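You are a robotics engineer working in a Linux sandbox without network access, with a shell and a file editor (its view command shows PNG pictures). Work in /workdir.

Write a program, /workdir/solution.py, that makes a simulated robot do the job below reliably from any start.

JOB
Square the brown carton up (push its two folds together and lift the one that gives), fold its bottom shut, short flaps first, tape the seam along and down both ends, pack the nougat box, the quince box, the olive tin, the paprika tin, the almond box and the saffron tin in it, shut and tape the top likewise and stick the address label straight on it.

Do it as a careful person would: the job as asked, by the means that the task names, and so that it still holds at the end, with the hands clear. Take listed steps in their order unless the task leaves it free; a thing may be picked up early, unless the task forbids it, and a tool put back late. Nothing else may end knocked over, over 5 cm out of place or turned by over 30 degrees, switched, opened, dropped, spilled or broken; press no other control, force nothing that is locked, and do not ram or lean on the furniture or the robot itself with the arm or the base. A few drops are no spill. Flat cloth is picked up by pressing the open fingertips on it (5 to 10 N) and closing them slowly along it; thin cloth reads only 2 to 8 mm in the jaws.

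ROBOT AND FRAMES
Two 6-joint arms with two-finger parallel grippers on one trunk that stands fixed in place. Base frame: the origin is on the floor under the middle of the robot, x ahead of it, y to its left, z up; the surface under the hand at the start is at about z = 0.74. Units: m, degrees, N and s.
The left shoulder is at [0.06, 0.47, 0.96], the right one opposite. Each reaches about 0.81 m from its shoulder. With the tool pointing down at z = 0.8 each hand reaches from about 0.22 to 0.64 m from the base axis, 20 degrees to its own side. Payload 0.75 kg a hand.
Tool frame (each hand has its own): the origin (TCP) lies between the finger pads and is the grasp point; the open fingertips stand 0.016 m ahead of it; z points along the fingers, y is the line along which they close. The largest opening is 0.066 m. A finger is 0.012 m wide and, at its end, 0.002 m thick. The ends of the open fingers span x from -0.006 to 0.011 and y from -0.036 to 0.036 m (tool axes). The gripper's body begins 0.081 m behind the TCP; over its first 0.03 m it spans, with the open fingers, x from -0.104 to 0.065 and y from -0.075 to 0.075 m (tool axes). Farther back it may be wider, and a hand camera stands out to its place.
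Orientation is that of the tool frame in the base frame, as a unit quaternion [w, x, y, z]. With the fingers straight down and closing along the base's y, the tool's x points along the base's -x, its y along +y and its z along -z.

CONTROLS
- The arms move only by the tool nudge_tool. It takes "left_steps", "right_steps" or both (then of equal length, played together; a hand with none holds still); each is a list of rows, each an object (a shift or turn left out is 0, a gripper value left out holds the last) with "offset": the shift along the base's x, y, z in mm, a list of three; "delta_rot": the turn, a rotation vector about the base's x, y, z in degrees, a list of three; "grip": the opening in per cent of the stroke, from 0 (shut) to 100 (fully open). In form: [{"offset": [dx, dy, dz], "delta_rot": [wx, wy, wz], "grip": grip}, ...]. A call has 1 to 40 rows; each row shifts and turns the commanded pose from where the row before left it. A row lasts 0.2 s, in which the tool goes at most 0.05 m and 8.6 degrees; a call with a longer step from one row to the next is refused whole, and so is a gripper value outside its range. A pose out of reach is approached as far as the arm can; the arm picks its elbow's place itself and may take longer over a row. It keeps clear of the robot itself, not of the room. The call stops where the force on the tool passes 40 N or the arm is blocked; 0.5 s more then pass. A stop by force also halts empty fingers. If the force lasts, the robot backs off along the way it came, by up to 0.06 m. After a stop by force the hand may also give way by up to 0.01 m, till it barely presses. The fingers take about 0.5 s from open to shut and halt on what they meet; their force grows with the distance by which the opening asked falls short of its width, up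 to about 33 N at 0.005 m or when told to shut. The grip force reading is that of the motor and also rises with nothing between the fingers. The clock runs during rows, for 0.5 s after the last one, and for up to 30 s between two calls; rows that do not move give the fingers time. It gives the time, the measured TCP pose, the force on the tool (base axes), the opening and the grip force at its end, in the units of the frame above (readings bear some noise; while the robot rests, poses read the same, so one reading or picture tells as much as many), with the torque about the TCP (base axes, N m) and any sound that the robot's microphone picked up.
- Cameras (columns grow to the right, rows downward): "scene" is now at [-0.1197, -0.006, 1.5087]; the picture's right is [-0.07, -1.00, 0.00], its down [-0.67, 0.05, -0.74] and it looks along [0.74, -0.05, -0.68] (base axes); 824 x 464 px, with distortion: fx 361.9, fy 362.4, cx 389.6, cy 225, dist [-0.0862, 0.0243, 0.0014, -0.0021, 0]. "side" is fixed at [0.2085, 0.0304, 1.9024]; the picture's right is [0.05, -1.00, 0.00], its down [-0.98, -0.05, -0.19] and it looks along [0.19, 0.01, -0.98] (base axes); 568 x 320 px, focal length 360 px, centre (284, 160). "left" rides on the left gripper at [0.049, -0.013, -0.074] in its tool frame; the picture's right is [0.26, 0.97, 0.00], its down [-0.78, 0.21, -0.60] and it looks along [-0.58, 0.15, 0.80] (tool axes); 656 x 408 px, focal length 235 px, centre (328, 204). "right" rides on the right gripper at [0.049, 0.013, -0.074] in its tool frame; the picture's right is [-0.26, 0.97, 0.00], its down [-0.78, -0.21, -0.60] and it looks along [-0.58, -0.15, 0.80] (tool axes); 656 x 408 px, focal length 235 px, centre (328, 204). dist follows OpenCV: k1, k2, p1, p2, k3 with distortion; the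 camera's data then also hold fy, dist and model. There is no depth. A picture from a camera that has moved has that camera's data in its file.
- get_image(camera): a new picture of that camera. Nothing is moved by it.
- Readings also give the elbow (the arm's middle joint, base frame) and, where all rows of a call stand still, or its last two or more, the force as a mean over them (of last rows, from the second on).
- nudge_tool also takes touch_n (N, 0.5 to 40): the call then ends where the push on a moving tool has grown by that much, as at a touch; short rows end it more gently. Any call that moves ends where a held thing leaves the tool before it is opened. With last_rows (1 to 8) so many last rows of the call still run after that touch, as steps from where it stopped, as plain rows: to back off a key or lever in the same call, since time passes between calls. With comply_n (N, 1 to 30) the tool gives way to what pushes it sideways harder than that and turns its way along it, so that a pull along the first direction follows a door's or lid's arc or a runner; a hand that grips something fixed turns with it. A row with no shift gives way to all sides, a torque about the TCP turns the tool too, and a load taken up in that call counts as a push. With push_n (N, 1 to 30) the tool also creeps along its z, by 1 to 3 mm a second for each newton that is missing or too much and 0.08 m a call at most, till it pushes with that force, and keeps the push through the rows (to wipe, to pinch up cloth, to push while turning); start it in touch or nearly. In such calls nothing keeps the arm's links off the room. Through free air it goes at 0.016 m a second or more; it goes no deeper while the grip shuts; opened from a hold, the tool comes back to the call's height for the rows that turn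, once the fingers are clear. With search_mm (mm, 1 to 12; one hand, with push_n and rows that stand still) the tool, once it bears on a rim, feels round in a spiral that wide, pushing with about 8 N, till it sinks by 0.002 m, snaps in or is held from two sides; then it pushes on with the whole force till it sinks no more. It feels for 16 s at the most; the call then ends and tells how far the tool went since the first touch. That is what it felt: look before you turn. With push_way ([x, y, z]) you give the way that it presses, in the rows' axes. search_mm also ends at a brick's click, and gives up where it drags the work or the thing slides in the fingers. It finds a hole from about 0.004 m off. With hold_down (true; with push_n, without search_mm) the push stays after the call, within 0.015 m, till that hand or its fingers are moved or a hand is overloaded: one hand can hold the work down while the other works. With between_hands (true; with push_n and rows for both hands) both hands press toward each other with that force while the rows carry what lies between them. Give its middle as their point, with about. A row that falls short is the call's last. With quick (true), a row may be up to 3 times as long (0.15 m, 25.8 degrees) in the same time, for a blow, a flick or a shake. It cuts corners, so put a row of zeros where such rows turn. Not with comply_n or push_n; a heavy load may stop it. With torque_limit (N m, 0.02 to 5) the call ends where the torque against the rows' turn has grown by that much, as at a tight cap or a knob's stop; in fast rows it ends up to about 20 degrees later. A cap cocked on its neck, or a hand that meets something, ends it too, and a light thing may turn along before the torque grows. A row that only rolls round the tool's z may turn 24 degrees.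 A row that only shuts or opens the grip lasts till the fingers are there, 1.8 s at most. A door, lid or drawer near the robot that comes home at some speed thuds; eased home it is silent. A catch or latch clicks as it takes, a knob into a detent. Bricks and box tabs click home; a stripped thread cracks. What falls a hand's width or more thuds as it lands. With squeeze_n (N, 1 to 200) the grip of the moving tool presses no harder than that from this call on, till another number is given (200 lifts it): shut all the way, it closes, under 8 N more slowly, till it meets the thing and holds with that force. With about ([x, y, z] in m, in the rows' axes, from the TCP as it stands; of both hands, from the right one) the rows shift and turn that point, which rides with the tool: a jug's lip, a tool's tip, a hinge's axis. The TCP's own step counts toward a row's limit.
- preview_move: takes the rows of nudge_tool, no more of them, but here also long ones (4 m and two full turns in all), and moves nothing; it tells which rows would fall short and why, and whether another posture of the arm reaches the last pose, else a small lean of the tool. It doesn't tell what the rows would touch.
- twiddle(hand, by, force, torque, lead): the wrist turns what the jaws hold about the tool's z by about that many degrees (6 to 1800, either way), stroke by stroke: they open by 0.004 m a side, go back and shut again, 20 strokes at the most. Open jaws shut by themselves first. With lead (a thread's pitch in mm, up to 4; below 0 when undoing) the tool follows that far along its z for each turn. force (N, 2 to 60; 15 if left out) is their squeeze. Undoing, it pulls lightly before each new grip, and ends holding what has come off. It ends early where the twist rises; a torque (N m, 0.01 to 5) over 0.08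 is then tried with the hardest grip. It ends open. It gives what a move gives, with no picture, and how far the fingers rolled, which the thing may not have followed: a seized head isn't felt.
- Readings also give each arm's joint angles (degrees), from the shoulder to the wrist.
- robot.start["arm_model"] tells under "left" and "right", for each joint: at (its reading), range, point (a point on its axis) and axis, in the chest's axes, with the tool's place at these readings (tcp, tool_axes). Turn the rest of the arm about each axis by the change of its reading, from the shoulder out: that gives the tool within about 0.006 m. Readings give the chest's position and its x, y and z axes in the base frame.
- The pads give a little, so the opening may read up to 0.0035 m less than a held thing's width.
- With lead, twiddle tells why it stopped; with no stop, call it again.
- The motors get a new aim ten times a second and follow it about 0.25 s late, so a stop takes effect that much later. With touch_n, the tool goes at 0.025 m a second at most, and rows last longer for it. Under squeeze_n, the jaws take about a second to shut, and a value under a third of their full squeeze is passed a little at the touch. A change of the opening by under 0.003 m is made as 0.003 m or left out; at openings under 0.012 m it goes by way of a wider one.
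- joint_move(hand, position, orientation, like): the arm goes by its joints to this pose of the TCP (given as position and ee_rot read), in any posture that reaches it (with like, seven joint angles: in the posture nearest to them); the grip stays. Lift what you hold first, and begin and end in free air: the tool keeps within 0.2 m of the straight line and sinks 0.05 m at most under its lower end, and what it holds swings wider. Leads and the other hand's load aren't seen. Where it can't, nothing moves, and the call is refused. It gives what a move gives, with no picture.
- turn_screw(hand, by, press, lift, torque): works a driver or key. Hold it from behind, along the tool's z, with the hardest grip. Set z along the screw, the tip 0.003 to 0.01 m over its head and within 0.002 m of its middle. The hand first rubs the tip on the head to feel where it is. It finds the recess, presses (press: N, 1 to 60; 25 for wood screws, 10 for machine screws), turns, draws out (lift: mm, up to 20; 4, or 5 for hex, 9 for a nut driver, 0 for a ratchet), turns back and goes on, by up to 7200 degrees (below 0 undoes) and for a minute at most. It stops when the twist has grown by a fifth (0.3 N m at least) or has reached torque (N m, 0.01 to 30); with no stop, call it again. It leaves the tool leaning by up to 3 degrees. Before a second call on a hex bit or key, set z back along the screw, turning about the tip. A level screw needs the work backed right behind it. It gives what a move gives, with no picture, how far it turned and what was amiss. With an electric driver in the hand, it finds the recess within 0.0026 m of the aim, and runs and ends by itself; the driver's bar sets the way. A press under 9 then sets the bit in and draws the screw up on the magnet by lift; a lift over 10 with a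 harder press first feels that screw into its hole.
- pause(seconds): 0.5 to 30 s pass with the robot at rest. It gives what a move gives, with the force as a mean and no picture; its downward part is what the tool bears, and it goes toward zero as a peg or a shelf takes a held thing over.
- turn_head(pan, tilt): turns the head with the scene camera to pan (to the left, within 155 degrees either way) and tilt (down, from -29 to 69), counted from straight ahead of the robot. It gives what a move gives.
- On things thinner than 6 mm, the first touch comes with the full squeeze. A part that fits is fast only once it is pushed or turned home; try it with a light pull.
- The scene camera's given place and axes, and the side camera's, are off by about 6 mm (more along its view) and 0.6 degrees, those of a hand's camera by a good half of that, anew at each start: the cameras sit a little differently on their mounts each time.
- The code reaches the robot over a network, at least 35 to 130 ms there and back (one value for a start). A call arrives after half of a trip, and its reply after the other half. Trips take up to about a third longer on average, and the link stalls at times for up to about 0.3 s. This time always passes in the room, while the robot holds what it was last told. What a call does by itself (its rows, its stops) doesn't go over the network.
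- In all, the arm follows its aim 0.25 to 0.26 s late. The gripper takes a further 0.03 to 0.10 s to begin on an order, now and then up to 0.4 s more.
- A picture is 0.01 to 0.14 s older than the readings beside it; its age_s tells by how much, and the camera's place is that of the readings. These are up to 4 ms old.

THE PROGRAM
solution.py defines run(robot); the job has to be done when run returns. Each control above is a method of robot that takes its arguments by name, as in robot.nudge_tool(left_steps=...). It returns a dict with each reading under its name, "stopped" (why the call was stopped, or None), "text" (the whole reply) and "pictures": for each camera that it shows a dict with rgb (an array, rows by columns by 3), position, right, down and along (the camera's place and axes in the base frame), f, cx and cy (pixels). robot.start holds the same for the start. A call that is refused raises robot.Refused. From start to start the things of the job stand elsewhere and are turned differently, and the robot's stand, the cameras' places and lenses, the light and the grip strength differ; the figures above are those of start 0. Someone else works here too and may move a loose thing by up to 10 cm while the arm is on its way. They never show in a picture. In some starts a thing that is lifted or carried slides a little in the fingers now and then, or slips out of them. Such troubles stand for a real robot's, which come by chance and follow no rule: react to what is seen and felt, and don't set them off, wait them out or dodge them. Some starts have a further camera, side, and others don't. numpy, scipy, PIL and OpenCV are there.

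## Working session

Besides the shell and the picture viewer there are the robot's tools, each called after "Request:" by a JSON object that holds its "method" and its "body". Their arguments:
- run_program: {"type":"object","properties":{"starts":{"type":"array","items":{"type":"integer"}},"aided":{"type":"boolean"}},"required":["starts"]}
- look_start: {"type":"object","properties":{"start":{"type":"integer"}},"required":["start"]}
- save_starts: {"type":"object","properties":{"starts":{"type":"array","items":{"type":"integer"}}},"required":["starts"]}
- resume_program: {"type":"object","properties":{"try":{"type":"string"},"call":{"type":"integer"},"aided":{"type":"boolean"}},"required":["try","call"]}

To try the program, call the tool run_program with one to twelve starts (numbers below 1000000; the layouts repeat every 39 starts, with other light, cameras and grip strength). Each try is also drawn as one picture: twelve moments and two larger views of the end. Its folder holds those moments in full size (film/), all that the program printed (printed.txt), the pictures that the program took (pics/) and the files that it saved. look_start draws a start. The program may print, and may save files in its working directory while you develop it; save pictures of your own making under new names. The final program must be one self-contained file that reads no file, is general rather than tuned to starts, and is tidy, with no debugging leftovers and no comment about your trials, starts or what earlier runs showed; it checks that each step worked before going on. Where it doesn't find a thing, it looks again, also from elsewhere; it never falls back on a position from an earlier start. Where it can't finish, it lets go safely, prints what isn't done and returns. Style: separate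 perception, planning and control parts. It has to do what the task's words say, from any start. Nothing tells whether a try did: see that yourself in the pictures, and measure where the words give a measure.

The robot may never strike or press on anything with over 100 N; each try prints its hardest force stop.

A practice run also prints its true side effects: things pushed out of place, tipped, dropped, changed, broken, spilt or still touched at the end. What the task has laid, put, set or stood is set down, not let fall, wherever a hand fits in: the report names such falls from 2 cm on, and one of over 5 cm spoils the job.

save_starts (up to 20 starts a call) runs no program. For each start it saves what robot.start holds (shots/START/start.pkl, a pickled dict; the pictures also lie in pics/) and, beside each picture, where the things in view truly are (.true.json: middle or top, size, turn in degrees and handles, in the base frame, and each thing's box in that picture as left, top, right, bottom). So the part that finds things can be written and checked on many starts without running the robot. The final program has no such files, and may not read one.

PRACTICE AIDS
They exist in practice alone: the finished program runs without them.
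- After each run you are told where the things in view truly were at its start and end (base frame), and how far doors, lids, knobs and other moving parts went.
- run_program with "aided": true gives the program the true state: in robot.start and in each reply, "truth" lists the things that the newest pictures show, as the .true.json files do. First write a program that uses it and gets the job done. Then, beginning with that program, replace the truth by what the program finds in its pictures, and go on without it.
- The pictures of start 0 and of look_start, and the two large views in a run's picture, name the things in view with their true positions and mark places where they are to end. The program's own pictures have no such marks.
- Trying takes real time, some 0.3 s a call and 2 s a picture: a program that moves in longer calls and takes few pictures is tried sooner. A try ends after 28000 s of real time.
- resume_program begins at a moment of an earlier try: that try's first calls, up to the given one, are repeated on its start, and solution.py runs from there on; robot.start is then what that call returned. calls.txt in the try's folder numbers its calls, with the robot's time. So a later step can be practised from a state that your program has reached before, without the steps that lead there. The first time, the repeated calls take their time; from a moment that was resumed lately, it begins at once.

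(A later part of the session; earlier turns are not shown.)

```bash
cd /workdir && sed -n 1,420p src/g_job.py
```

```text
# ======================================================================================
# Control: moving about, looking, and keeping track of the things
# ======================================================================================

SURE = 0.45
MOVED = 0.015
TAPE_SHOWS = 0.04


class Slipped(Failure):
    """A thing no longer sits in the hand as it should."""


class Worker:
    """The robot with its eyes, and what it knows of the room."""

    def __init__(self, robot):
        self.robot, self.body, self.eyes, self.room = robot, Body(robot), Eyes(robot.start), Room()
        self.arms = self.body.arms
        self.loads, self.taken = dict.fromkeys(HANDS), dict.fromkeys(HANDS)
        self.carton = self.gun = self.gun_found = self.label = None
        self.grip = GUN_GRIP
        self.goods, self.piles, self.overview = {}, dict(EMPTY), None

    def balls(self, hand):
        arm = self.arms[hand]
        return arm_balls(hand, arm.q + arm.zero, arm.opening, self.loads[hand])

    def gap_at(self, hand, but=(), opening=None):
        """A function that tells how much room a list of postures of this arm has."""
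        other, opening = self.balls(OTHER[hand]), self.arms[hand].opening if opening is None else opening

        def gap(postures):
            balls = np.concatenate([arm_balls(hand, q, opening, self.loads[hand]) for q in postures])
            return min(self.room.gaps(balls, but).min(), 1 if OTHER[hand] in but else between(balls, other).min())
        return gap

    def go_to(self, hand, q, opening=None, **options):
        """Takes an arm round everything to this posture."""
        arm = self.arms[hand]
        gap_at = self.gap_at(hand, opening=max(arm.opening, opening or 0))
        for _ in range(3):
            way = route(hand, arm.wanted + arm.zero, q, gap_at)
            if self.carrying(self.body.travel({hand: way}, grip=None if opening is None else {hand: opening}, **options)):
                return
        raise Failure(f"the {hand} arm is held up on its way")

    def park(self, *hands):
        for hand in hands:
            self.go_to(hand, PARK[hand])

    def approach(self, hand, strokes, opening=None, flips=(False,), but=()):
        """Takes the hand to the start of the best of these strokes, and returns that."""
        gap_at = self.gap_at(hand, ("carton", "table", *but), opening)
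        margin, index, q = best_stroke(hand, strokes, gap_at, self.arms[hand].q, flips)
        if margin < -25:
            raise Failure(f"the {hand} hand has no room to work")
        self.go_to(hand, q, opening)
        return strokes[index]

    def line_up(self, plan, see, openings, flips=None, but=()):
        """Takes the hands to where their strokes begin, and looks whether the thing is still in its place.

        plan() gives the strokes that each hand may choose from; see() tells how far the thing has moved.
        """
        for _ in range(4):
            ways = plan()
            chosen = {h: self.approach(h, strokes, openings[h], (flips or {}).get(h, (False,)), (*ways, *but))
                      for h, strokes in ways.items()}
            if see() < MOVED:
                return {h: most_like(chosen[h], strokes) for h, strokes in plan().items()}
        raise Failure("the thing does not stay in its place")

    def follow(self, strokes, first=0, last=None, **options):
        """Goes through some stops of each hand's stroke; False if the hands were held up."""
        stops = {h: stroke[first:last] for h, stroke in strokes.items()}
        return self.carrying(self.body.move({h: [pose for pose, _ in s] for h, s in stops.items()},
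                                            {h: [push for _, push in s] for h, s in stops.items()}, **options))

    def carrying(self, outcome):
        """Passes the outcome of a move on, unless a hand has lost its load in it."""
        for hand, arm in self.arms.items():
            if self.loads[hand] is not None and (arm.opening < 0.012 or not outcome and self.body.grip(hand, 0) < 0.012):
                self.loads[hand] = self.taken[hand] = None
                raise Slipped(f"the {hand} hand has lost what it held")
        return outcome

    def work(self, strokes, first=0, last=None, step=0.008, **options):
        """Likewise, in touch with something."""
        return self.follow(strokes, first, last, step=step, free=False, **options)

    def back_off(self, hand, *offsets):
        """The hand stops pressing and goes through these offsets from where it is."""
        return self.follow({hand: [stop(self.arms[hand].goal + offset) for offset in (0 * Z, *offsets)]}, step=0.015)

    def withdraw(self, *hands):
        """The hands stop pressing and draw back, upward along their fingers."""
        tools = {h: self.arms[h].goal for h in hands}
        self.follow({h: [stop(tool + (Z * 0.5 - tool.R[:, 2]) * back) for back in (0, 0.05)] for h, tool in tools.items()}, step=0.012)

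    def grasp(self, strokes, force, load=None):
        """Shuts the hand on a thing, at stop 2 of its stroke."""
        (hand, stroke), = strokes.items()
        self.body.grip(hand, 0, squeeze_n=force)
        self.loads[hand], self.taken[hand] = load, stroke

    def release(self, hand, opening):
        self.loads[hand] = self.taken[hand] = None
        self.body.grip(hand, opening)

    def let_go(self):
        """Puts back what the hands hold, and takes them out of the way."""
        for hand in reversed(HANDS):
            with contextlib.suppress(Failure, self.robot.Refused):
                self.back_off(hand, Z * 0.04)
            with contextlib.suppress(Failure, self.robot.Refused):
                if self.taken[hand]:
                    strokes = {hand: self.taken[hand][::-1]}
                    self.approach(hand, [strokes[hand]], flips=(False, True), but=set(self.room.things) - {"platform"})
                    self.work(strokes, 1, -2)
                    self.release(hand, self.arms[hand].opening + 0.014)
                    self.follow(strokes, -2)
                self.park(hand)

    def hold(self, seconds):
        self.body.take(self.robot.pause(seconds=seconds))

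    def look(self, name="scene", hiding=HANDS):
        picture = self.robot.get_image(camera=name)["pictures"][name]
        read = {h: arm.q for h, arm in self.arms.items()}
        return self.eyes.view(name, picture, read, np.concatenate([self.balls(h) for h in hiding]))

    def look_closely(self, hand, points, height=0.2, offsets=(0.05, 0.12), aside=0):
        """A picture of these points by the hand's camera."""
        postures = viewpoints(hand, self.eyes.mounts[hand], np.atleast_2d(points), (height, height + 0.05), offsets,
                              self.gap_at(hand), aside)
        if not postures:
            raise Failure(f"the {hand} camera finds no place to look from")
        self.go_to(hand, min(postures, key=lambda q: norm(q - self.arms[hand].q)), rest=1)
        return self.look(hand)

    def idle_hand(self):
        return min(HANDS, key=lambda h: norm(self.arms[h].push) + bool(self.taken[h]))

    def seek(self, name, find, view, hand, middle):
        """What find makes of the view or, if that is not sure, of what the hand sees from above."""
        thing, score = find(view)
        for height in (0.33, 0.24):
            if score < SURE:
                thing, score = max((thing, score), find(self.look_closely(hand, middle, height)), key=lambda item: item[1])
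        if score < SURE / 2:
            raise Failure(f"the {name} is not to be seen")
        return thing

    def note_carton(self, carton):
        self.carton, self.room.things["carton"] = carton, carton.parts()

    def note_gun(self, gun):
        self.gun, self.room.things["gun"] = gun, whole_gun(gun)

    def note_feeder(self, parts):
        self.label, self.room.things["feeder"] = parts[0], parts

    def note_goods(self, name, box):
        self.goods[name], self.room.things[name] = box, [box]

    def see_carton(self, flaps=None, radius=0.02):
        """Looks at the carton; returns how far it is from where it was expected."""
        expected, view = self.carton, self.look()
        carton, backing = find_carton(expected, view, radius, flaps)
        if backing < SURE:
            carton, backing = max((carton, backing), find_carton(expected, view, 0.13, flaps), key=lambda item: item[1])
        if backing < SURE / 2:
            carton = self.seek("carton", lambda v: find_carton(expected, v, 0.13, flaps), self.look(), self.idle_hand(), expected.middle)
        self.note_carton(carton)
        return carton.gap(expected)

    def see_which(self, *expected):
        """Notes the carton as the first of these that the picture bears out about as well as any."""
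        view = self.look()
        for radius in (0.04, 0.15):
            found = [find_carton(guess, view, radius) for guess in expected]
            best = max(backing for _, backing in found)
            if best > 0.75:
                break
        self.note_carton(next(carton for carton, backing in found if backing > best - 0.05))
        return self.carton

    def see_lying_carton(self):
        self.note_carton(find_lying_carton(self.carton, self.look())[0])

    def see_gun(self):
        expected = self.gun @ GUN_CENTRE
        gun, score = find_gun(self.look(), expected, 0.13)
        if norm(gun @ GUN_CENTRE - expected) < 0.025 or score < SURE:
            return 0
        self.note_gun(gun)
        self.see_gun_closely()
        return norm(gun @ GUN_CENTRE - expected)

    def see_gun_closely(self):
        for _ in range(3):
            middle, view = self.gun @ GUN_CENTRE, self.look_closely("right", self.gun @ GUN_BALLS[:, :3], 0.22)
            gun, backing = gun_close_up(self.gun, view)
            if backing > SURE:
                return self.note_gun(gun)
            self.park("right")
            self.note_gun(self.seek("tape gun", lambda v: find_gun(v, middle, 0.2), self.look(), "right", middle))

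    def goods_but(self, name):
        return [box for other, box in self.goods.items() if other != name]

    def see_goods(self, name):
        expected = self.goods[name]
        box, score = box_close_up(expected, self.look("left"), self.goods_but(name))
        if score < SURE:
            box, score = find_goods(name, self.look(), expected.pose.p, 0.15, expected.pose.p[2] - expected.half[2],
                                    2 * expected.half)
        self.note_goods(name, box)
        return norm(box.pose.p - expected.pose.p) + 0.0005 * abs(wrap(yaw_of(box.pose) - yaw_of(expected.pose), 180))

    def see_feeder_closely(self):
        middle = self.label.pose.p
        view = self.look_closely("right", middle, 0.2)
        self.note_feeder(self.seek("label feeder", lambda v: find_feeder([v], middle, 0.13), view, "right", middle))

    def see_feeder(self):
        parts, backing = feeder_close_up(self.label, self.look("right"))
        if backing < SURE:
            self.see_feeder_closely()
            return MOVED
        self.note_feeder(parts)
        return 0

    def see_gun_in_hand(self, on_lid=False):
        """Notes how the gun sits in the jaws now; raises Slipped if it cannot be worked with like that."""
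        arm = self.arms["right"]
        gun, score = find_held_gun(arm.pose @ self.grip.inverse(), self.grip.p, self.look(hiding=("left",)), self.carton.parts())
        if score > 0.5:
            gap = gun.p[2] - self.carton.top[2] - ROLLER
            self.grip = (gun - Z * min(gap, 0.004) * on_lid).inverse() @ arm.pose
        if self.grip.p[2] > GUN_GRIP.p[2] + 0.014 or self.grip.gap(GUN_GRIP)[1] > 16:
            raise Slipped("the tape gun has slid in the hand")


# ======================================================================================
# Control: the steps of the job
# ======================================================================================

def one_way(strokes):
    return {hand: [stroke] for hand, stroke in strokes.items()}


def both(value):
    return dict.fromkeys(HANDS, value)


class Job(Worker):
    """Each step checks its own result, and raises Failure if it cannot be had."""

    def survey(self):
        """Finds the things, and from the flat carton the errors of cameras and joints."""
        self.room.things["unknown"] = [block((0, -1, 0), (1, 1, 0.82))]
        self.park(*HANDS)
        self.body.take(self.robot.turn_head(pan=0, tilt=52))
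        view = self.look()
        for _ in range(3):
            carton = self.seek("flat carton", find_flat_carton, view, "left", vec(0.42, 0.05, TABLE))
            views = [view] + [v for hand in HANDS for v in self.look_around(hand, carton.middle)] + [self.look()]
            view = views[-1]
            if norm(find_flat_carton(view)[0].middle - carton.middle) < 0.004:
                break
        carton, _ = self.eyes.calibrate(carton, views)
        turned = by_its_creases(carton, views)
        self.note_carton(carton if turned is carton else self.eyes.calibrate(turned, views)[0])
        for hand in HANDS:
            self.arms[hand].zero = self.eyes.zero(hand)
        self.find_the_rest(self.look())
        del self.room.things["unknown"]
        self.see_gun_closely()
        self.gun_found, self.room.gun_home = self.gun, gun_place(self.room, self.gun)
        if self.room.gun_home is not self.gun:
            with contextlib.suppress(Slipped):
                self.take_gun()
            self.put_gun_back()
        self.park(*HANDS)

    def look_around(self, hand, target):
        postures = viewpoints(hand, self.eyes.mounts[hand], target[None], (0.26, 0.34), (0.08, 0.2), self.gap_at(hand))
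        views = []
        for q in shortest_tour(self.arms[hand].q, self.eyes.telling_postures(hand, postures[::len(postures) // 60 or 1], 8)):
            self.go_to(hand, q, rest=1)
            views.append(self.look(hand))
        self.park(hand)
        return views

    def find_the_rest(self, view):
        leaflet, score = find_leaflet(view)
        if score > 0.6:
            self.room.things["leaflet"] = leaflet
        board = self.room.things["board"] = self.seek("board", find_board, view, "left", vec(0.48, 0.38, TABLE))
        middle = board[0].pose.p
        for name in GOODS:
            self.note_goods(name, self.seek(name, lambda v: find_goods(name, v, middle, 0.17, TABLE + BOARD[2]), view, "left", middle))
        middle = vec(0.43, -0.28, TABLE)
        self.note_gun(self.seek("tape gun", lambda v: find_gun(v, middle, 0.22), view, "right", middle))
        middle = vec(0.48, -0.45, TABLE)
        self.note_feeder(self.seek("label feeder", lambda v: find_feeder([v], middle, 0.18), view, "right", middle))

    def lay_ready(self):
        """Drags the flat carton to where both its folds can be pushed."""
        for _ in range(7):
            self.note_carton(self.carton.moved((*self.carton.numbers[:2], wrap(self.carton.yaw + 90) - 90)))
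            goal = squaring_place(self.room, self.carton)
            if self.carton.gap(goal) < MOVED:
                return

            def next_place():
                return part_way(self.carton, goal, 50 / max(abs(goal.yaw - self.carton.yaw), 50))

            strokes = self.line_up(lambda: one_way(dragging(self.carton, next_place())), self.see_carton, both(0))
            self.follow(strokes, 1, 2)
            self.work(strokes, 2, -2)
            self.follow(strokes, -2)
            self.note_carton(next_place())
            self.see_carton(radius=0.06)

    def square_up(self):
        for _ in range(5):
            if self.carton.corner < 25:
                self.lay_ready()
                self.pop_open()
            else:
                self.take_folds()
            self.overbend(15)
            self.see_lying_carton()
            if self.carton.corner > 80:
                return
        raise Failure("the carton does not stay square")

    def pop_open(self):
        strokes = self.line_up(lambda: one_way(popping(self.carton)), self.see_carton, both(0.066))
        self.follow(strokes, 1, 2)
        self.body.settle(*HANDS)
        self.follow(strokes, 2, 3)
        self.work(strokes, 3, 5, step=0.005)
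        span = norm(self.arms["left"].pose.p - self.arms["right"].pose.p)
        for i in range(5, len(strokes["left"])):
            self.work(strokes, i, i + 1, step=0.005)
            if norm(self.arms["left"].pose.p - self.arms["right"].pose.p) < span - 0.008:
                break
        self.work(squeezing(self.carton, [(35, 0.003, 6), (45, 0.003, 5)]), turn=3)

    def take_folds(self):
        def plan():
            strokes = squeezing(self.carton, [(self.carton.corner, lead, 0) for lead in (-0.017, 0.002)])
            return {hand: [led_in(stroke, Z * 0.05)] for hand, stroke in strokes.items()}

        self.work(self.line_up(plan, self.see_carton, both(0.066)), 1)

    def overbend(self, seconds):
        """Holds the carton well past square, so that it springs back to square."""
        start = max(55, self.carton.corner)
        self.work(squeezing(self.carton, [(a, 0.002, 3) for a in np.linspace(start, 138, 9)]), step=0.012, turn=4)
        self.hold(seconds)
        back = squeezing(self.carton, [(a, 0.003, 0) for a in np.linspace(125, start + 10, 6)] + [(start, 0, 0), (start, -0.02, 0)])
        self.work(back, step=0.012, turn=4)
        self.body.move({hand: self.arms[hand].goal + Z * 0.1 for hand in HANDS})
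        self.note_carton(Carton(*(self.carton.middle - self.carton.u * 0.02 * cosd(self.carton.corner))[:2], self.carton.yaw, 90, LYING))
        self.park(*HANDS)

    def stand_up(self):
        """Stands the carton with its bottom up."""
        for _ in range(3):
            lying, goal = self.carton, folding_place(self.room, self.carton)
            strokes = self.line_up(lambda: {"right": standing_up(self.carton, goal)}, self.see_carton, {"right": 0.04})
            self.follow(strokes, 1, 2, step=0.015)
            self.work(strokes, 2, 3, step=0.005, grip={"right": 0}, rest=2)
            self.work(strokes, 3, -1, step=0.03)
            self.body.grip("right", 0.03)
            self.follow(strokes, -1)
            self.note_carton(goal)
            self.park("right")
            if self.see_which(goal.opened(), goal, lying).stance == ON_FLAPS:
                return
        raise Failure("the carton does not stand")

    def shift(self, goal):
        """Slides the empty carton along by a raised flap."""
        hand = max(HANDS, key=lambda h: min(rehearse(self.room, h, shifting(self.carton, goal)), 10))
        strokes = self.line_up(lambda: {hand: shifting(self.carton, goal)}, self.see_carton, {hand: 0.03})
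        self.follow(strokes, 1, 2)
        self.body.grip(hand, 0, squeeze_n=200)
        self.work(strokes, 2, -1, step=0.015)
        self.body.grip(hand, 0.03)
        self.follow(strokes, -1)

    def clasp(self, goal):
        strokes = self.line_up(lambda: {h: clasping(self.carton, goal, h) for h in HANDS}, self.see_carton, both(0.048),
                               both((False, True)))
        self.follow(strokes, 1, 2)
        self.body.settle(*HANDS)
        self.work(strokes, 2, -2, turn=2)
        self.follow(strokes, -2)

    def bring_to(self, place, yaw):
        """Slides the standing carton till it is where this planner wants it, its x pointing about this way."""
        for _ in range(3):
            self.note_carton(self.carton.facing(yaw))
            goal = self.carton.moved(place(self.room, self.carton).numbers[:3])
            if self.carton.gap(goal) < 0.012:
                return
            (self.shift if goal.stance == ON_FLAPS and min(goal.flaps[[LEFT, RIGHT]]) < 15 else self.clasp)(goal)
            self.note_carton(goal)
            self.park(*HANDS)
            self.see_carton(radius=0.04)

    def true_up(self, tolerance):
```

```bash
cd /workdir && sed -n 420,820p src/g_job.py
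```

```text
    def true_up(self, tolerance):
        """The flaps pass one another only if the walls stand square."""
        beyond, lack = 4.5, 0
        for _ in range(5):
            if abs(SQUARE - self.carton.corner) < tolerance:
                return
            self.bring_to(folding_place, -90)
            before, lack = lack, SQUARE - self.carton.corner
            if before:
                beyond = min(beyond + abs(lack), 40) if lack * before > 0 else 1
            strokes = self.line_up(lambda: {h: truing(self.carton, h, beyond) for h in HANDS}, self.see_carton, both(0.046),
                                   both((False, True)))
            self.follow(strokes, 1, 2)
            self.body.settle(*HANDS)
            self.work(strokes, 2, 4, step=0.005)
            self.follow(strokes, 4)
            self.park(*HANDS)
            self.see_which(*(self.carton.opened(corner) for corner in (90, 82, self.carton.corner)))

    def fold_short_flaps(self, more=0):
        """One that stays too high is folded again, that much deeper."""
        bottom = self.carton.stance == ON_FLAPS
        for more in range(more, more + 13, 4):
            if bottom:
                self.true_up(1.2)
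                self.bring_to(folding_place, -90)
            strokes = self.line_up(lambda: {h: [overfolding(self.carton, h, more)] for h in HANDS}, self.see_carton,
                                   both(0.03 * bottom))
            self.follow(strokes, 1, 2)
            self.body.settle(*HANDS)
            self.work(strokes, 2, 9, step=0.006)
            self.body.insist(*HANDS)
            self.hold(15)
            self.work(strokes, 9, -1, step=0.01)
            self.follow(strokes, -1)
            self.park(*HANDS)
            self.see_which(*(self.carton.with_flaps({FAR: far, NEAR: near}) for far in (83, 0) for near in (83, 0)),
                           *(self.carton.opened(corner) for corner in (60, 75) if bottom))
            self.see_carton({FAR: (-20, 92), NEAR: (-20, 92)})
            if min(self.carton.flaps[[FAR, NEAR]]) > SHUT_ENOUGH - more / 2:
                return
        raise Failure("the short flaps do not stay folded")

    def shut_bottom(self):
        self.fold_short_flaps()
        self.shut_long_flaps()

    def fold_long_flaps(self, last):
        """Both at once, which keeps the carton in its place, unless one is well ahead; False if they jam."""
        strokes = self.line_up(lambda: {h: closing(self.carton, h, last) for h in HANDS}, self.see_carton, both(0))
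        self.follow(strokes, 1, 3)
        self.body.settle(*HANDS)
        left, right = self.carton.flaps[[LEFT, RIGHT]]
        if max(left, right) > max(25, min(left, right) + 18):
            return all(self.work({h: strokes[h]}, 3) for h in HANDS[::1 if left > right else -1])
        return self.work(strokes, 3)

    def raise_long_flaps(self):
        for _ in range(3):
            if not self.fold_long_flaps(RAISED):
                self.withdraw(*HANDS)
            self.note_carton(self.carton.with_flaps({LEFT: 7, RIGHT: 7}))
            self.park(*HANDS)
            self.see_carton(dict.fromkeys((LEFT, RIGHT), (-90, 30)), 0.04)
            if min(self.carton.flaps[[LEFT, RIGHT]]) > -35:
                return

    def shut_long_flaps(self):
        """Leaves the left hand holding both down."""
        for _ in range(4):
            self.bring_to(taping_station, 33)
            short = self.carton.flaps[[FAR, NEAR]]
            if self.fold_long_flaps(90) and self.span_long_flaps():
                return
            self.withdraw(*HANDS)
            self.park(*HANDS)
            self.see_which(*(self.carton.with_flaps(dict(enumerate((short[0], left, short[1], right))))
                             for left in (0, 35) for right in (0, 35)))
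            self.see_carton(dict.fromkeys((LEFT, RIGHT), (-20, 90)))
            if max(self.carton.flaps[[LEFT, RIGHT]]) < sprung_back(self.carton) - 10:
                self.ease_jam()
            elif self.carton.stance == ON_FLAPS:
                self.true_up(1.6)
        raise Failure("the long flaps do not shut")

    def ease_jam(self):
        """Neither long flap got past the short ones, so these are folded flatter."""
        self.note_carton(self.carton.with_flaps(dict.fromkeys((FAR, NEAR), 78)))
        if self.carton.stance == ON_FLAPS:
            return self.fold_short_flaps(4)
        self.bring_to(packing_station, 33)
        self.splay()
        self.fold_short_flaps(4)
        self.raise_long_flaps()

    def span_long_flaps(self):
        """The left hand lets its flap back and takes both over; returns whether it then holds them shut."""
        self.note_carton(self.carton.with_flaps(dict.fromkeys(range(4), 90)))
        left, rest = self.arms["left"].goal, sprung_back(self.carton)
        self.follow({"left": [stop(left + flap_arc(self.carton, a) + Z * 0.02 * (a < rest)) for a in (70, rest + 10, rest - 15)]},
                    step=0.012)
        self.note_carton(self.carton.with_flaps({LEFT: rest + 5}))
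        strokes = {"left": spanning(self.carton)}
        self.approach("left", [strokes["left"]], 0.066, but=("right",))
        self.follow(strokes, 1, 2)
        self.body.settle("left")
        if not self.work(strokes, 2):
            return False
        self.note_carton(self.carton.with_flaps({LEFT: 90}))
        self.back_off("right", Z * 0.05 - self.carton.w * 0.04, Z * 0.08 - self.carton.w * 0.1)
        self.see_carton()
        miss = self.arms["left"].pose.p - spanning(self.carton)[-1][0].p
        return abs(miss @ self.carton.w) < 0.012 and miss[2] < 0.006

    def take_gun(self):
        strokes = self.line_up(lambda: {"right": [fetching_gun(self.gun, GUN_GRIP)]}, self.see_gun, {"right": 0.036},
                               {"right": (False, True)}, ("gun",))
        self.follow(strokes, 1, 2)
        self.body.settle("right")
        self.follow(strokes, 2, 3, step=0.012)
        self.body.settle("right")
        self.grasp(strokes, 200, GUN_LOAD)
        self.grip = GUN_GRIP - X * GUN_SAG
        del self.room.things["gun"]
        self.work(strokes, 3, step=0.02)

    def put_gun_down(self):
        """Lays the gun in its place, if it is still in the hand, and looks where it lies."""
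        arm = self.arms["right"]
        with contextlib.suppress(Slipped):
            if self.loads["right"] is not None:
                strokes = {"right": fetching_gun(self.room.gun_home, self.grip + X * GUN_SAG)[::-1]}
                self.approach("right", [strokes["right"]], flips=(False, True))
                self.follow(strokes, 1, 2)
                self.body.settle("right")
                self.work(strokes, 2, 4, step=0.006)
        gun = arm.pose @ self.grip.inverse()
        self.note_gun(lying_gun((*(gun @ GUN_CENTRE)[:2], yaw_of(gun))))
        self.release("right", 0.036)
        self.follow({"right": [stop(arm.goal - arm.goal.R[:, 2] * back + Z * up) for back, up in ((0.035, 0), (0.06, 0.03))]})
        self.see_gun_closely()

    def put_gun_back(self):
        for _ in range(4):
            self.put_gun_down()
            if gun_gap(self.gun, self.room.gun_home) < 0.4 and gun_gap(self.gun, self.gun_found) < 0.88:
                return self.park("right")
            with contextlib.suppress(Slipped):
                self.take_gun()
        raise Failure("the tape gun does not come back to its place")

    def roll(self, leg, lead=0, step=0.008):
        holding = self.arms["left"].pose.p
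        self.work({"right": taping(self.carton, self.grip, leg, lead=lead)}, step=step)
        if norm(self.arms["left"].pose.p - holding) > 0.012:
            raise Slipped("the carton has given way under the tape gun")

    def steer(self, leg):
        """Puts the roller where this leg ends, however the gun has moved in the jaws."""
        for _ in range(3):
            self.see_gun_in_hand()
            end = taping(self.carton, self.grip, leg)[-1:]
            if norm((end[0][0] @ self.grip.inverse()).p - (self.arms["right"].pose @ self.grip.inverse()).p) < 0.006:
                return
            self.work({"right": end})

    def press_on(self, legs, way, force):
        """Leads the roller into an end of the carton, so that the wrist feels it all along; returns how far it is led."""
        arm, lead = self.arms["right"], 0.009
        free, lever = arm.twist, cross((arm.pose @ self.grip.inverse()).p - arm.pose.p, way) @ arm.pose.R[:, 2]
        for leg in legs:
            for _ in range(4):
                self.roll(leg, lead)
                lack = force - (free - arm.twist) / lever
                if -2.5 < lack < 0.8 or lack > 0 and lead > 0.018:
                    break
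                lead += np.clip(lack / 350, -0.004, 0.005)
        return lead

    def ready_gun(self):
        """Brings the gun over the far end, with a new grip if it slides on the way."""
        for _ in range(5):
            try:
                self.take_gun()
                self.approach("right", [taping(self.carton, self.grip, *TAPING)], but=("left",))
                self.body.settle("right")
                return self.steer("over the far end")
            except Slipped:
                self.put_gun_down()
        raise Failure("the tape gun does not stay in the hand")

    def lay_tape(self):
        """One strip, without lifting the roller."""
        self.roll("behind the far end", step=0.015)
        self.steer("behind the far end")
        self.roll("up the far end", self.press_on(["onto the far end"], -self.carton.u, 4.6))
        self.roll("to the left hand")
        self.see_gun_in_hand(True)
        self.pin()
        for leg in ("past the middle", "to the near edge"):
            self.roll(leg)
            self.see_gun_in_hand(True)
        self.roll("round the near edge")
        self.steer("round the near edge")
        self.press_on([("near end", depth) for depth in NEAR_DEPTHS], self.carton.u, 3.6)
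        self.roll("off", step=0.015)

    def tape(self):
        for _ in range(4):
            self.ready_gun()
            try:
                self.lay_tape()
            except Slipped:
                with contextlib.suppress(Slipped):
                    self.lift_gun_off()
            self.back_off("left", self.carton.w * 0.04 + Z * 0.04)
            self.park("left")
            self.put_gun_back()
            self.see_carton(radius=0.04)
            if self.is_taped():
                return
            self.see_carton(dict.fromkeys((LEFT, RIGHT), (10, 90)), 0.04)
            self.shut_long_flaps()
        raise Failure("the tape does not take")

    def lift_gun_off(self):
        roller = (self.arms["right"].pose @ self.grip.inverse()).p - self.carton.top
        out = self.carton.u * np.sign(roller @ self.carton.u) * 0.012 * (roller[2] < 0)
        self.back_off("right", out, out + Z * (0.06 - roller[2]))

    def is_taped(self):
        c, view = self.carton, self.look()
        if min(tape_on_lid(c, view), tape_on_end(c, view, NEAR)) < TAPE_SHOWS:
            return False
        view = self.look_closely("left", c.top + c.u * 0.109 - Z * 0.025, 0.08, (0.02, 0.05), c.u * 0.14 + c.w * 0.07)
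        self.park("left")
        return tape_on_end(c, view, FAR) > TAPE_SHOWS

    def pin(self):
        """The left hand makes way for the tape gun."""
        left = self.arms["left"].goal
        self.follow({"left": [stop(left), stop(left + Z * 0.015 + self.carton.w * 0.03), pinning(self.carton)[0]]})
        self.body.grip("left", 0.012)
        self.see_carton()
        self.work({"left": pinning(self.carton)}, 1)

    def turn_over(self):
        for _ in range(3):
            self.bring_to(packing_station, 33)
            goal = packing_station(self.room, self.carton)
            strokes = self.line_up(lambda: one_way(turning_over(self.carton, goal)), self.see_carton,
                                   {"left": 0.066, "right": 0}, {"left": (True,)})
            self.follow(strokes, 1, 2)
            self.body.settle(*HANDS)
            self.work(strokes, 2, 4, step=0.004)
            self.work(strokes, 4, -3, step=0.012, turn=5)
            self.follow(strokes, -3)
            self.park(*HANDS)
            if self.see_which(Carton(*goal.numbers[:3], 180 - self.carton.corner, UPRIGHT), self.carton).stance == UPRIGHT:
                return self.see_carton(dict.fromkeys(range(4), (-24, 24)))
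        raise Failure("the carton does not turn over")

    def splay(self):
        strokes = self.line_up(lambda: {h: [splaying(self.carton, h)] for h in HANDS}, self.see_carton, both(0.03))
        self.follow(strokes, 1, 2)
        self.body.settle(*HANDS)
        self.work(strokes, 2, 11)
        self.body.insist(*HANDS)
        self.hold(4)
        self.work(strokes, 11, -1, step=0.012)
        self.follow(strokes, -1)
        self.note_carton(self.carton.with_flaps({LEFT: -73, RIGHT: -73}))
        self.park(*HANDS)
        self.see_carton({LEFT: (-110, 20), RIGHT: (-110, 20)})

    def take_goods(self, name):
        width = 2 * self.goods[name].half[1]
        strokes = self.line_up(lambda: {"left": picking(name, self.goods[name])}, lambda: self.see_goods(name),
                               {"left": min(width + 0.018, 0.066)}, but=(name,))
        self.follow(strokes, 1, 2)
        self.body.settle("left")
        self.follow(strokes, 2, 3, step=0.012)
        self.grasp(strokes, 10, goods_load(name, self.goods[name].half))
        del self.room.things[name]
        self.follow(strokes, 3, step=0.02)

    def stow(self, name):
        half, arm = self.goods[name].half, self.arms["left"]
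        for _ in range(3):
            strokes = self.line_up(lambda: {"left": [stowing(name, half, self.carton, self.piles)]}, self.see_carton, {"left": None})
            self.body.settle("left")
            self.follow(strokes, 1, 2, step=0.02)
            self.work(strokes, 2, 4, step=0.01)
            if norm(arm.pose.p - strokes["left"][3][0].p) < 0.012 or arm.pose.p[2] < self.carton.top[2] - 0.025:
                self.release("left", 2 * half[1] + 0.008)
                self.follow(strokes, 4, step=0.02)
                self.piles[spot_for(name, half, self.piles)] += 2 * half[2]
                return
            self.follow(strokes, 5, step=0.02)
        raise Failure(f"the {name} does not go in")

    def find_dropped(self, name):
        """It may have come to lie on any face; returns whether that is outside the carton."""
        self.park("left")
        before, self.overview, box, middle = self.overview, self.look(), self.goods[name], self.carton.middle
        place = find_moved_goods(name, box, self.overview, before, (box.pose.p + middle) / 2)
        point = vec(*place[:2], TABLE + BOARD[2])
        if Box(self.carton.pose, (LENGTH / 2, WIDTH / 2, HEIGHT / 2)).distance(point[None])[0] > 0.005:
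            foot = TABLE + BOARD[2] * (self.room.things["board"][0].distance(point[None])[0] < 0.002)
            self.note_goods(name, lying_box(2 * box.half, foot)(place)[0])
            views = [self.look_closely("left", point, 0.17, (0.02, 0.05), Y * side) for side in (0.08, -0.08)]
            box, score = box_on_any_face(name, place, foot, views, self.goods_but(name))
            if score > SURE - 0.05:
                self.note_goods(name, box)
                return True
        self.seek(name, lambda v: find_goods(name, v, middle, 0.09, TABLE + 0.015), self.overview, "left", middle)
        self.room.things.pop(name, None)
        return False

    def pack(self, name):
        for _ in range(6):
            try:
                self.take_goods(name)
                return self.stow(name)
            except Slipped:
                if not self.find_dropped(name):
                    return
        raise Failure(f"the {name} does not stay in the hand")

    def pack_all(self):
        self.splay()
        self.overview = self.look()
        for name in GOODS:
            self.pack(name)
            del self.goods[name]
        self.park("left")

    def shut_top(self):
        self.fold_short_flaps()
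        self.raise_long_flaps()
        self.shut_long_flaps()

    def take_label(self):
        """Returns how the label lies in the hand: which side is up, and how far it is turned."""
        self.see_feeder_closely()
        for _ in range(4):
            strokes = self.line_up(lambda: {"right": peeling(self.label)}, self.see_feeder, {"right": 0.03},
                                   {"right": (False, True)}, ("feeder",))
            self.follow(strokes, 1, 2)
            self.body.settle("right")
            self.follow(strokes, 2, 3, step=0.01)
            self.body.settle("right")
            tool = self.arms["right"].pose
            self.grasp(strokes, 200)
            self.work(strokes, 3, 4, step=0.006)
            self.follow(strokes, 4, step=0.015)
            self.park("right")
            if not is_white(self.look(), self.label.pose @ (X * 0.02)):
                return np.sign(tool.R[2, 1]), atan2d(tool.R[1, 2], tool.R[0, 2]) - yaw_of(self.label.pose)
            self.release("right", 0.03)
        raise Failure("the label does not come off")

    def stick_label(self):
        side, skew = self.take_label()
        strokes = self.line_up(lambda: {"right": laying(self.carton, side, skew)}, self.see_carton, {"right": None},
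                               {"right": (False, True)})
        self.follow(strokes, 1, 2)
        self.body.settle("right")
        self.work(strokes, 2, 6, step=0.005)
        self.approach("left", [dabbing(self.carton, 0.02)], 0.02, but=("right",))
        self.work({"left": dabbing(self.carton, 0.02)}, 1, 4, step=0.005)
        self.release("right", 0.008)
        self.work(strokes, 6, 7, step=0.005)
        self.follow(strokes, 7)
        self.work({"left": dabbing(self.carton, 0.02)}, 4)
        for along in (-0.03, -0.018, 0.008, 0.03):
            self.work({"left": dabbing(self.carton, along)}, 1)
        self.back_off("left", Z * 0.03)
        self.park(*HANDS)
        if not is_white(self.look(), self.carton.top + self.carton.w * LABEL_ASIDE + self.carton.u * 0.01):
            raise Failure("the label is not on the lid")

    def steps(self):
        return [("finding the things", self.survey), ("squaring the carton up", self.square_up),
                ("standing it bottom up", self.stand_up), ("folding the bottom shut", self.shut_bottom),
                ("taping the bottom", self.tape), ("turning the carton over", self.turn_over),
                ("packing the goods", self.pack_all), ("folding the top shut", self.shut_top),
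                ("taping the top", self.tape), ("sticking the label on", self.stick_label)]


def run(robot):
    job = Job(robot)
    steps = job.steps()
    try:
        while steps:
            steps[0][1]()
            del steps[0]
    except (Failure, robot.Refused) as failure:
        job.let_go()
        print(f"Stopped because {failure}. Not done: {', '.join(name for name, _ in steps)}.")
```

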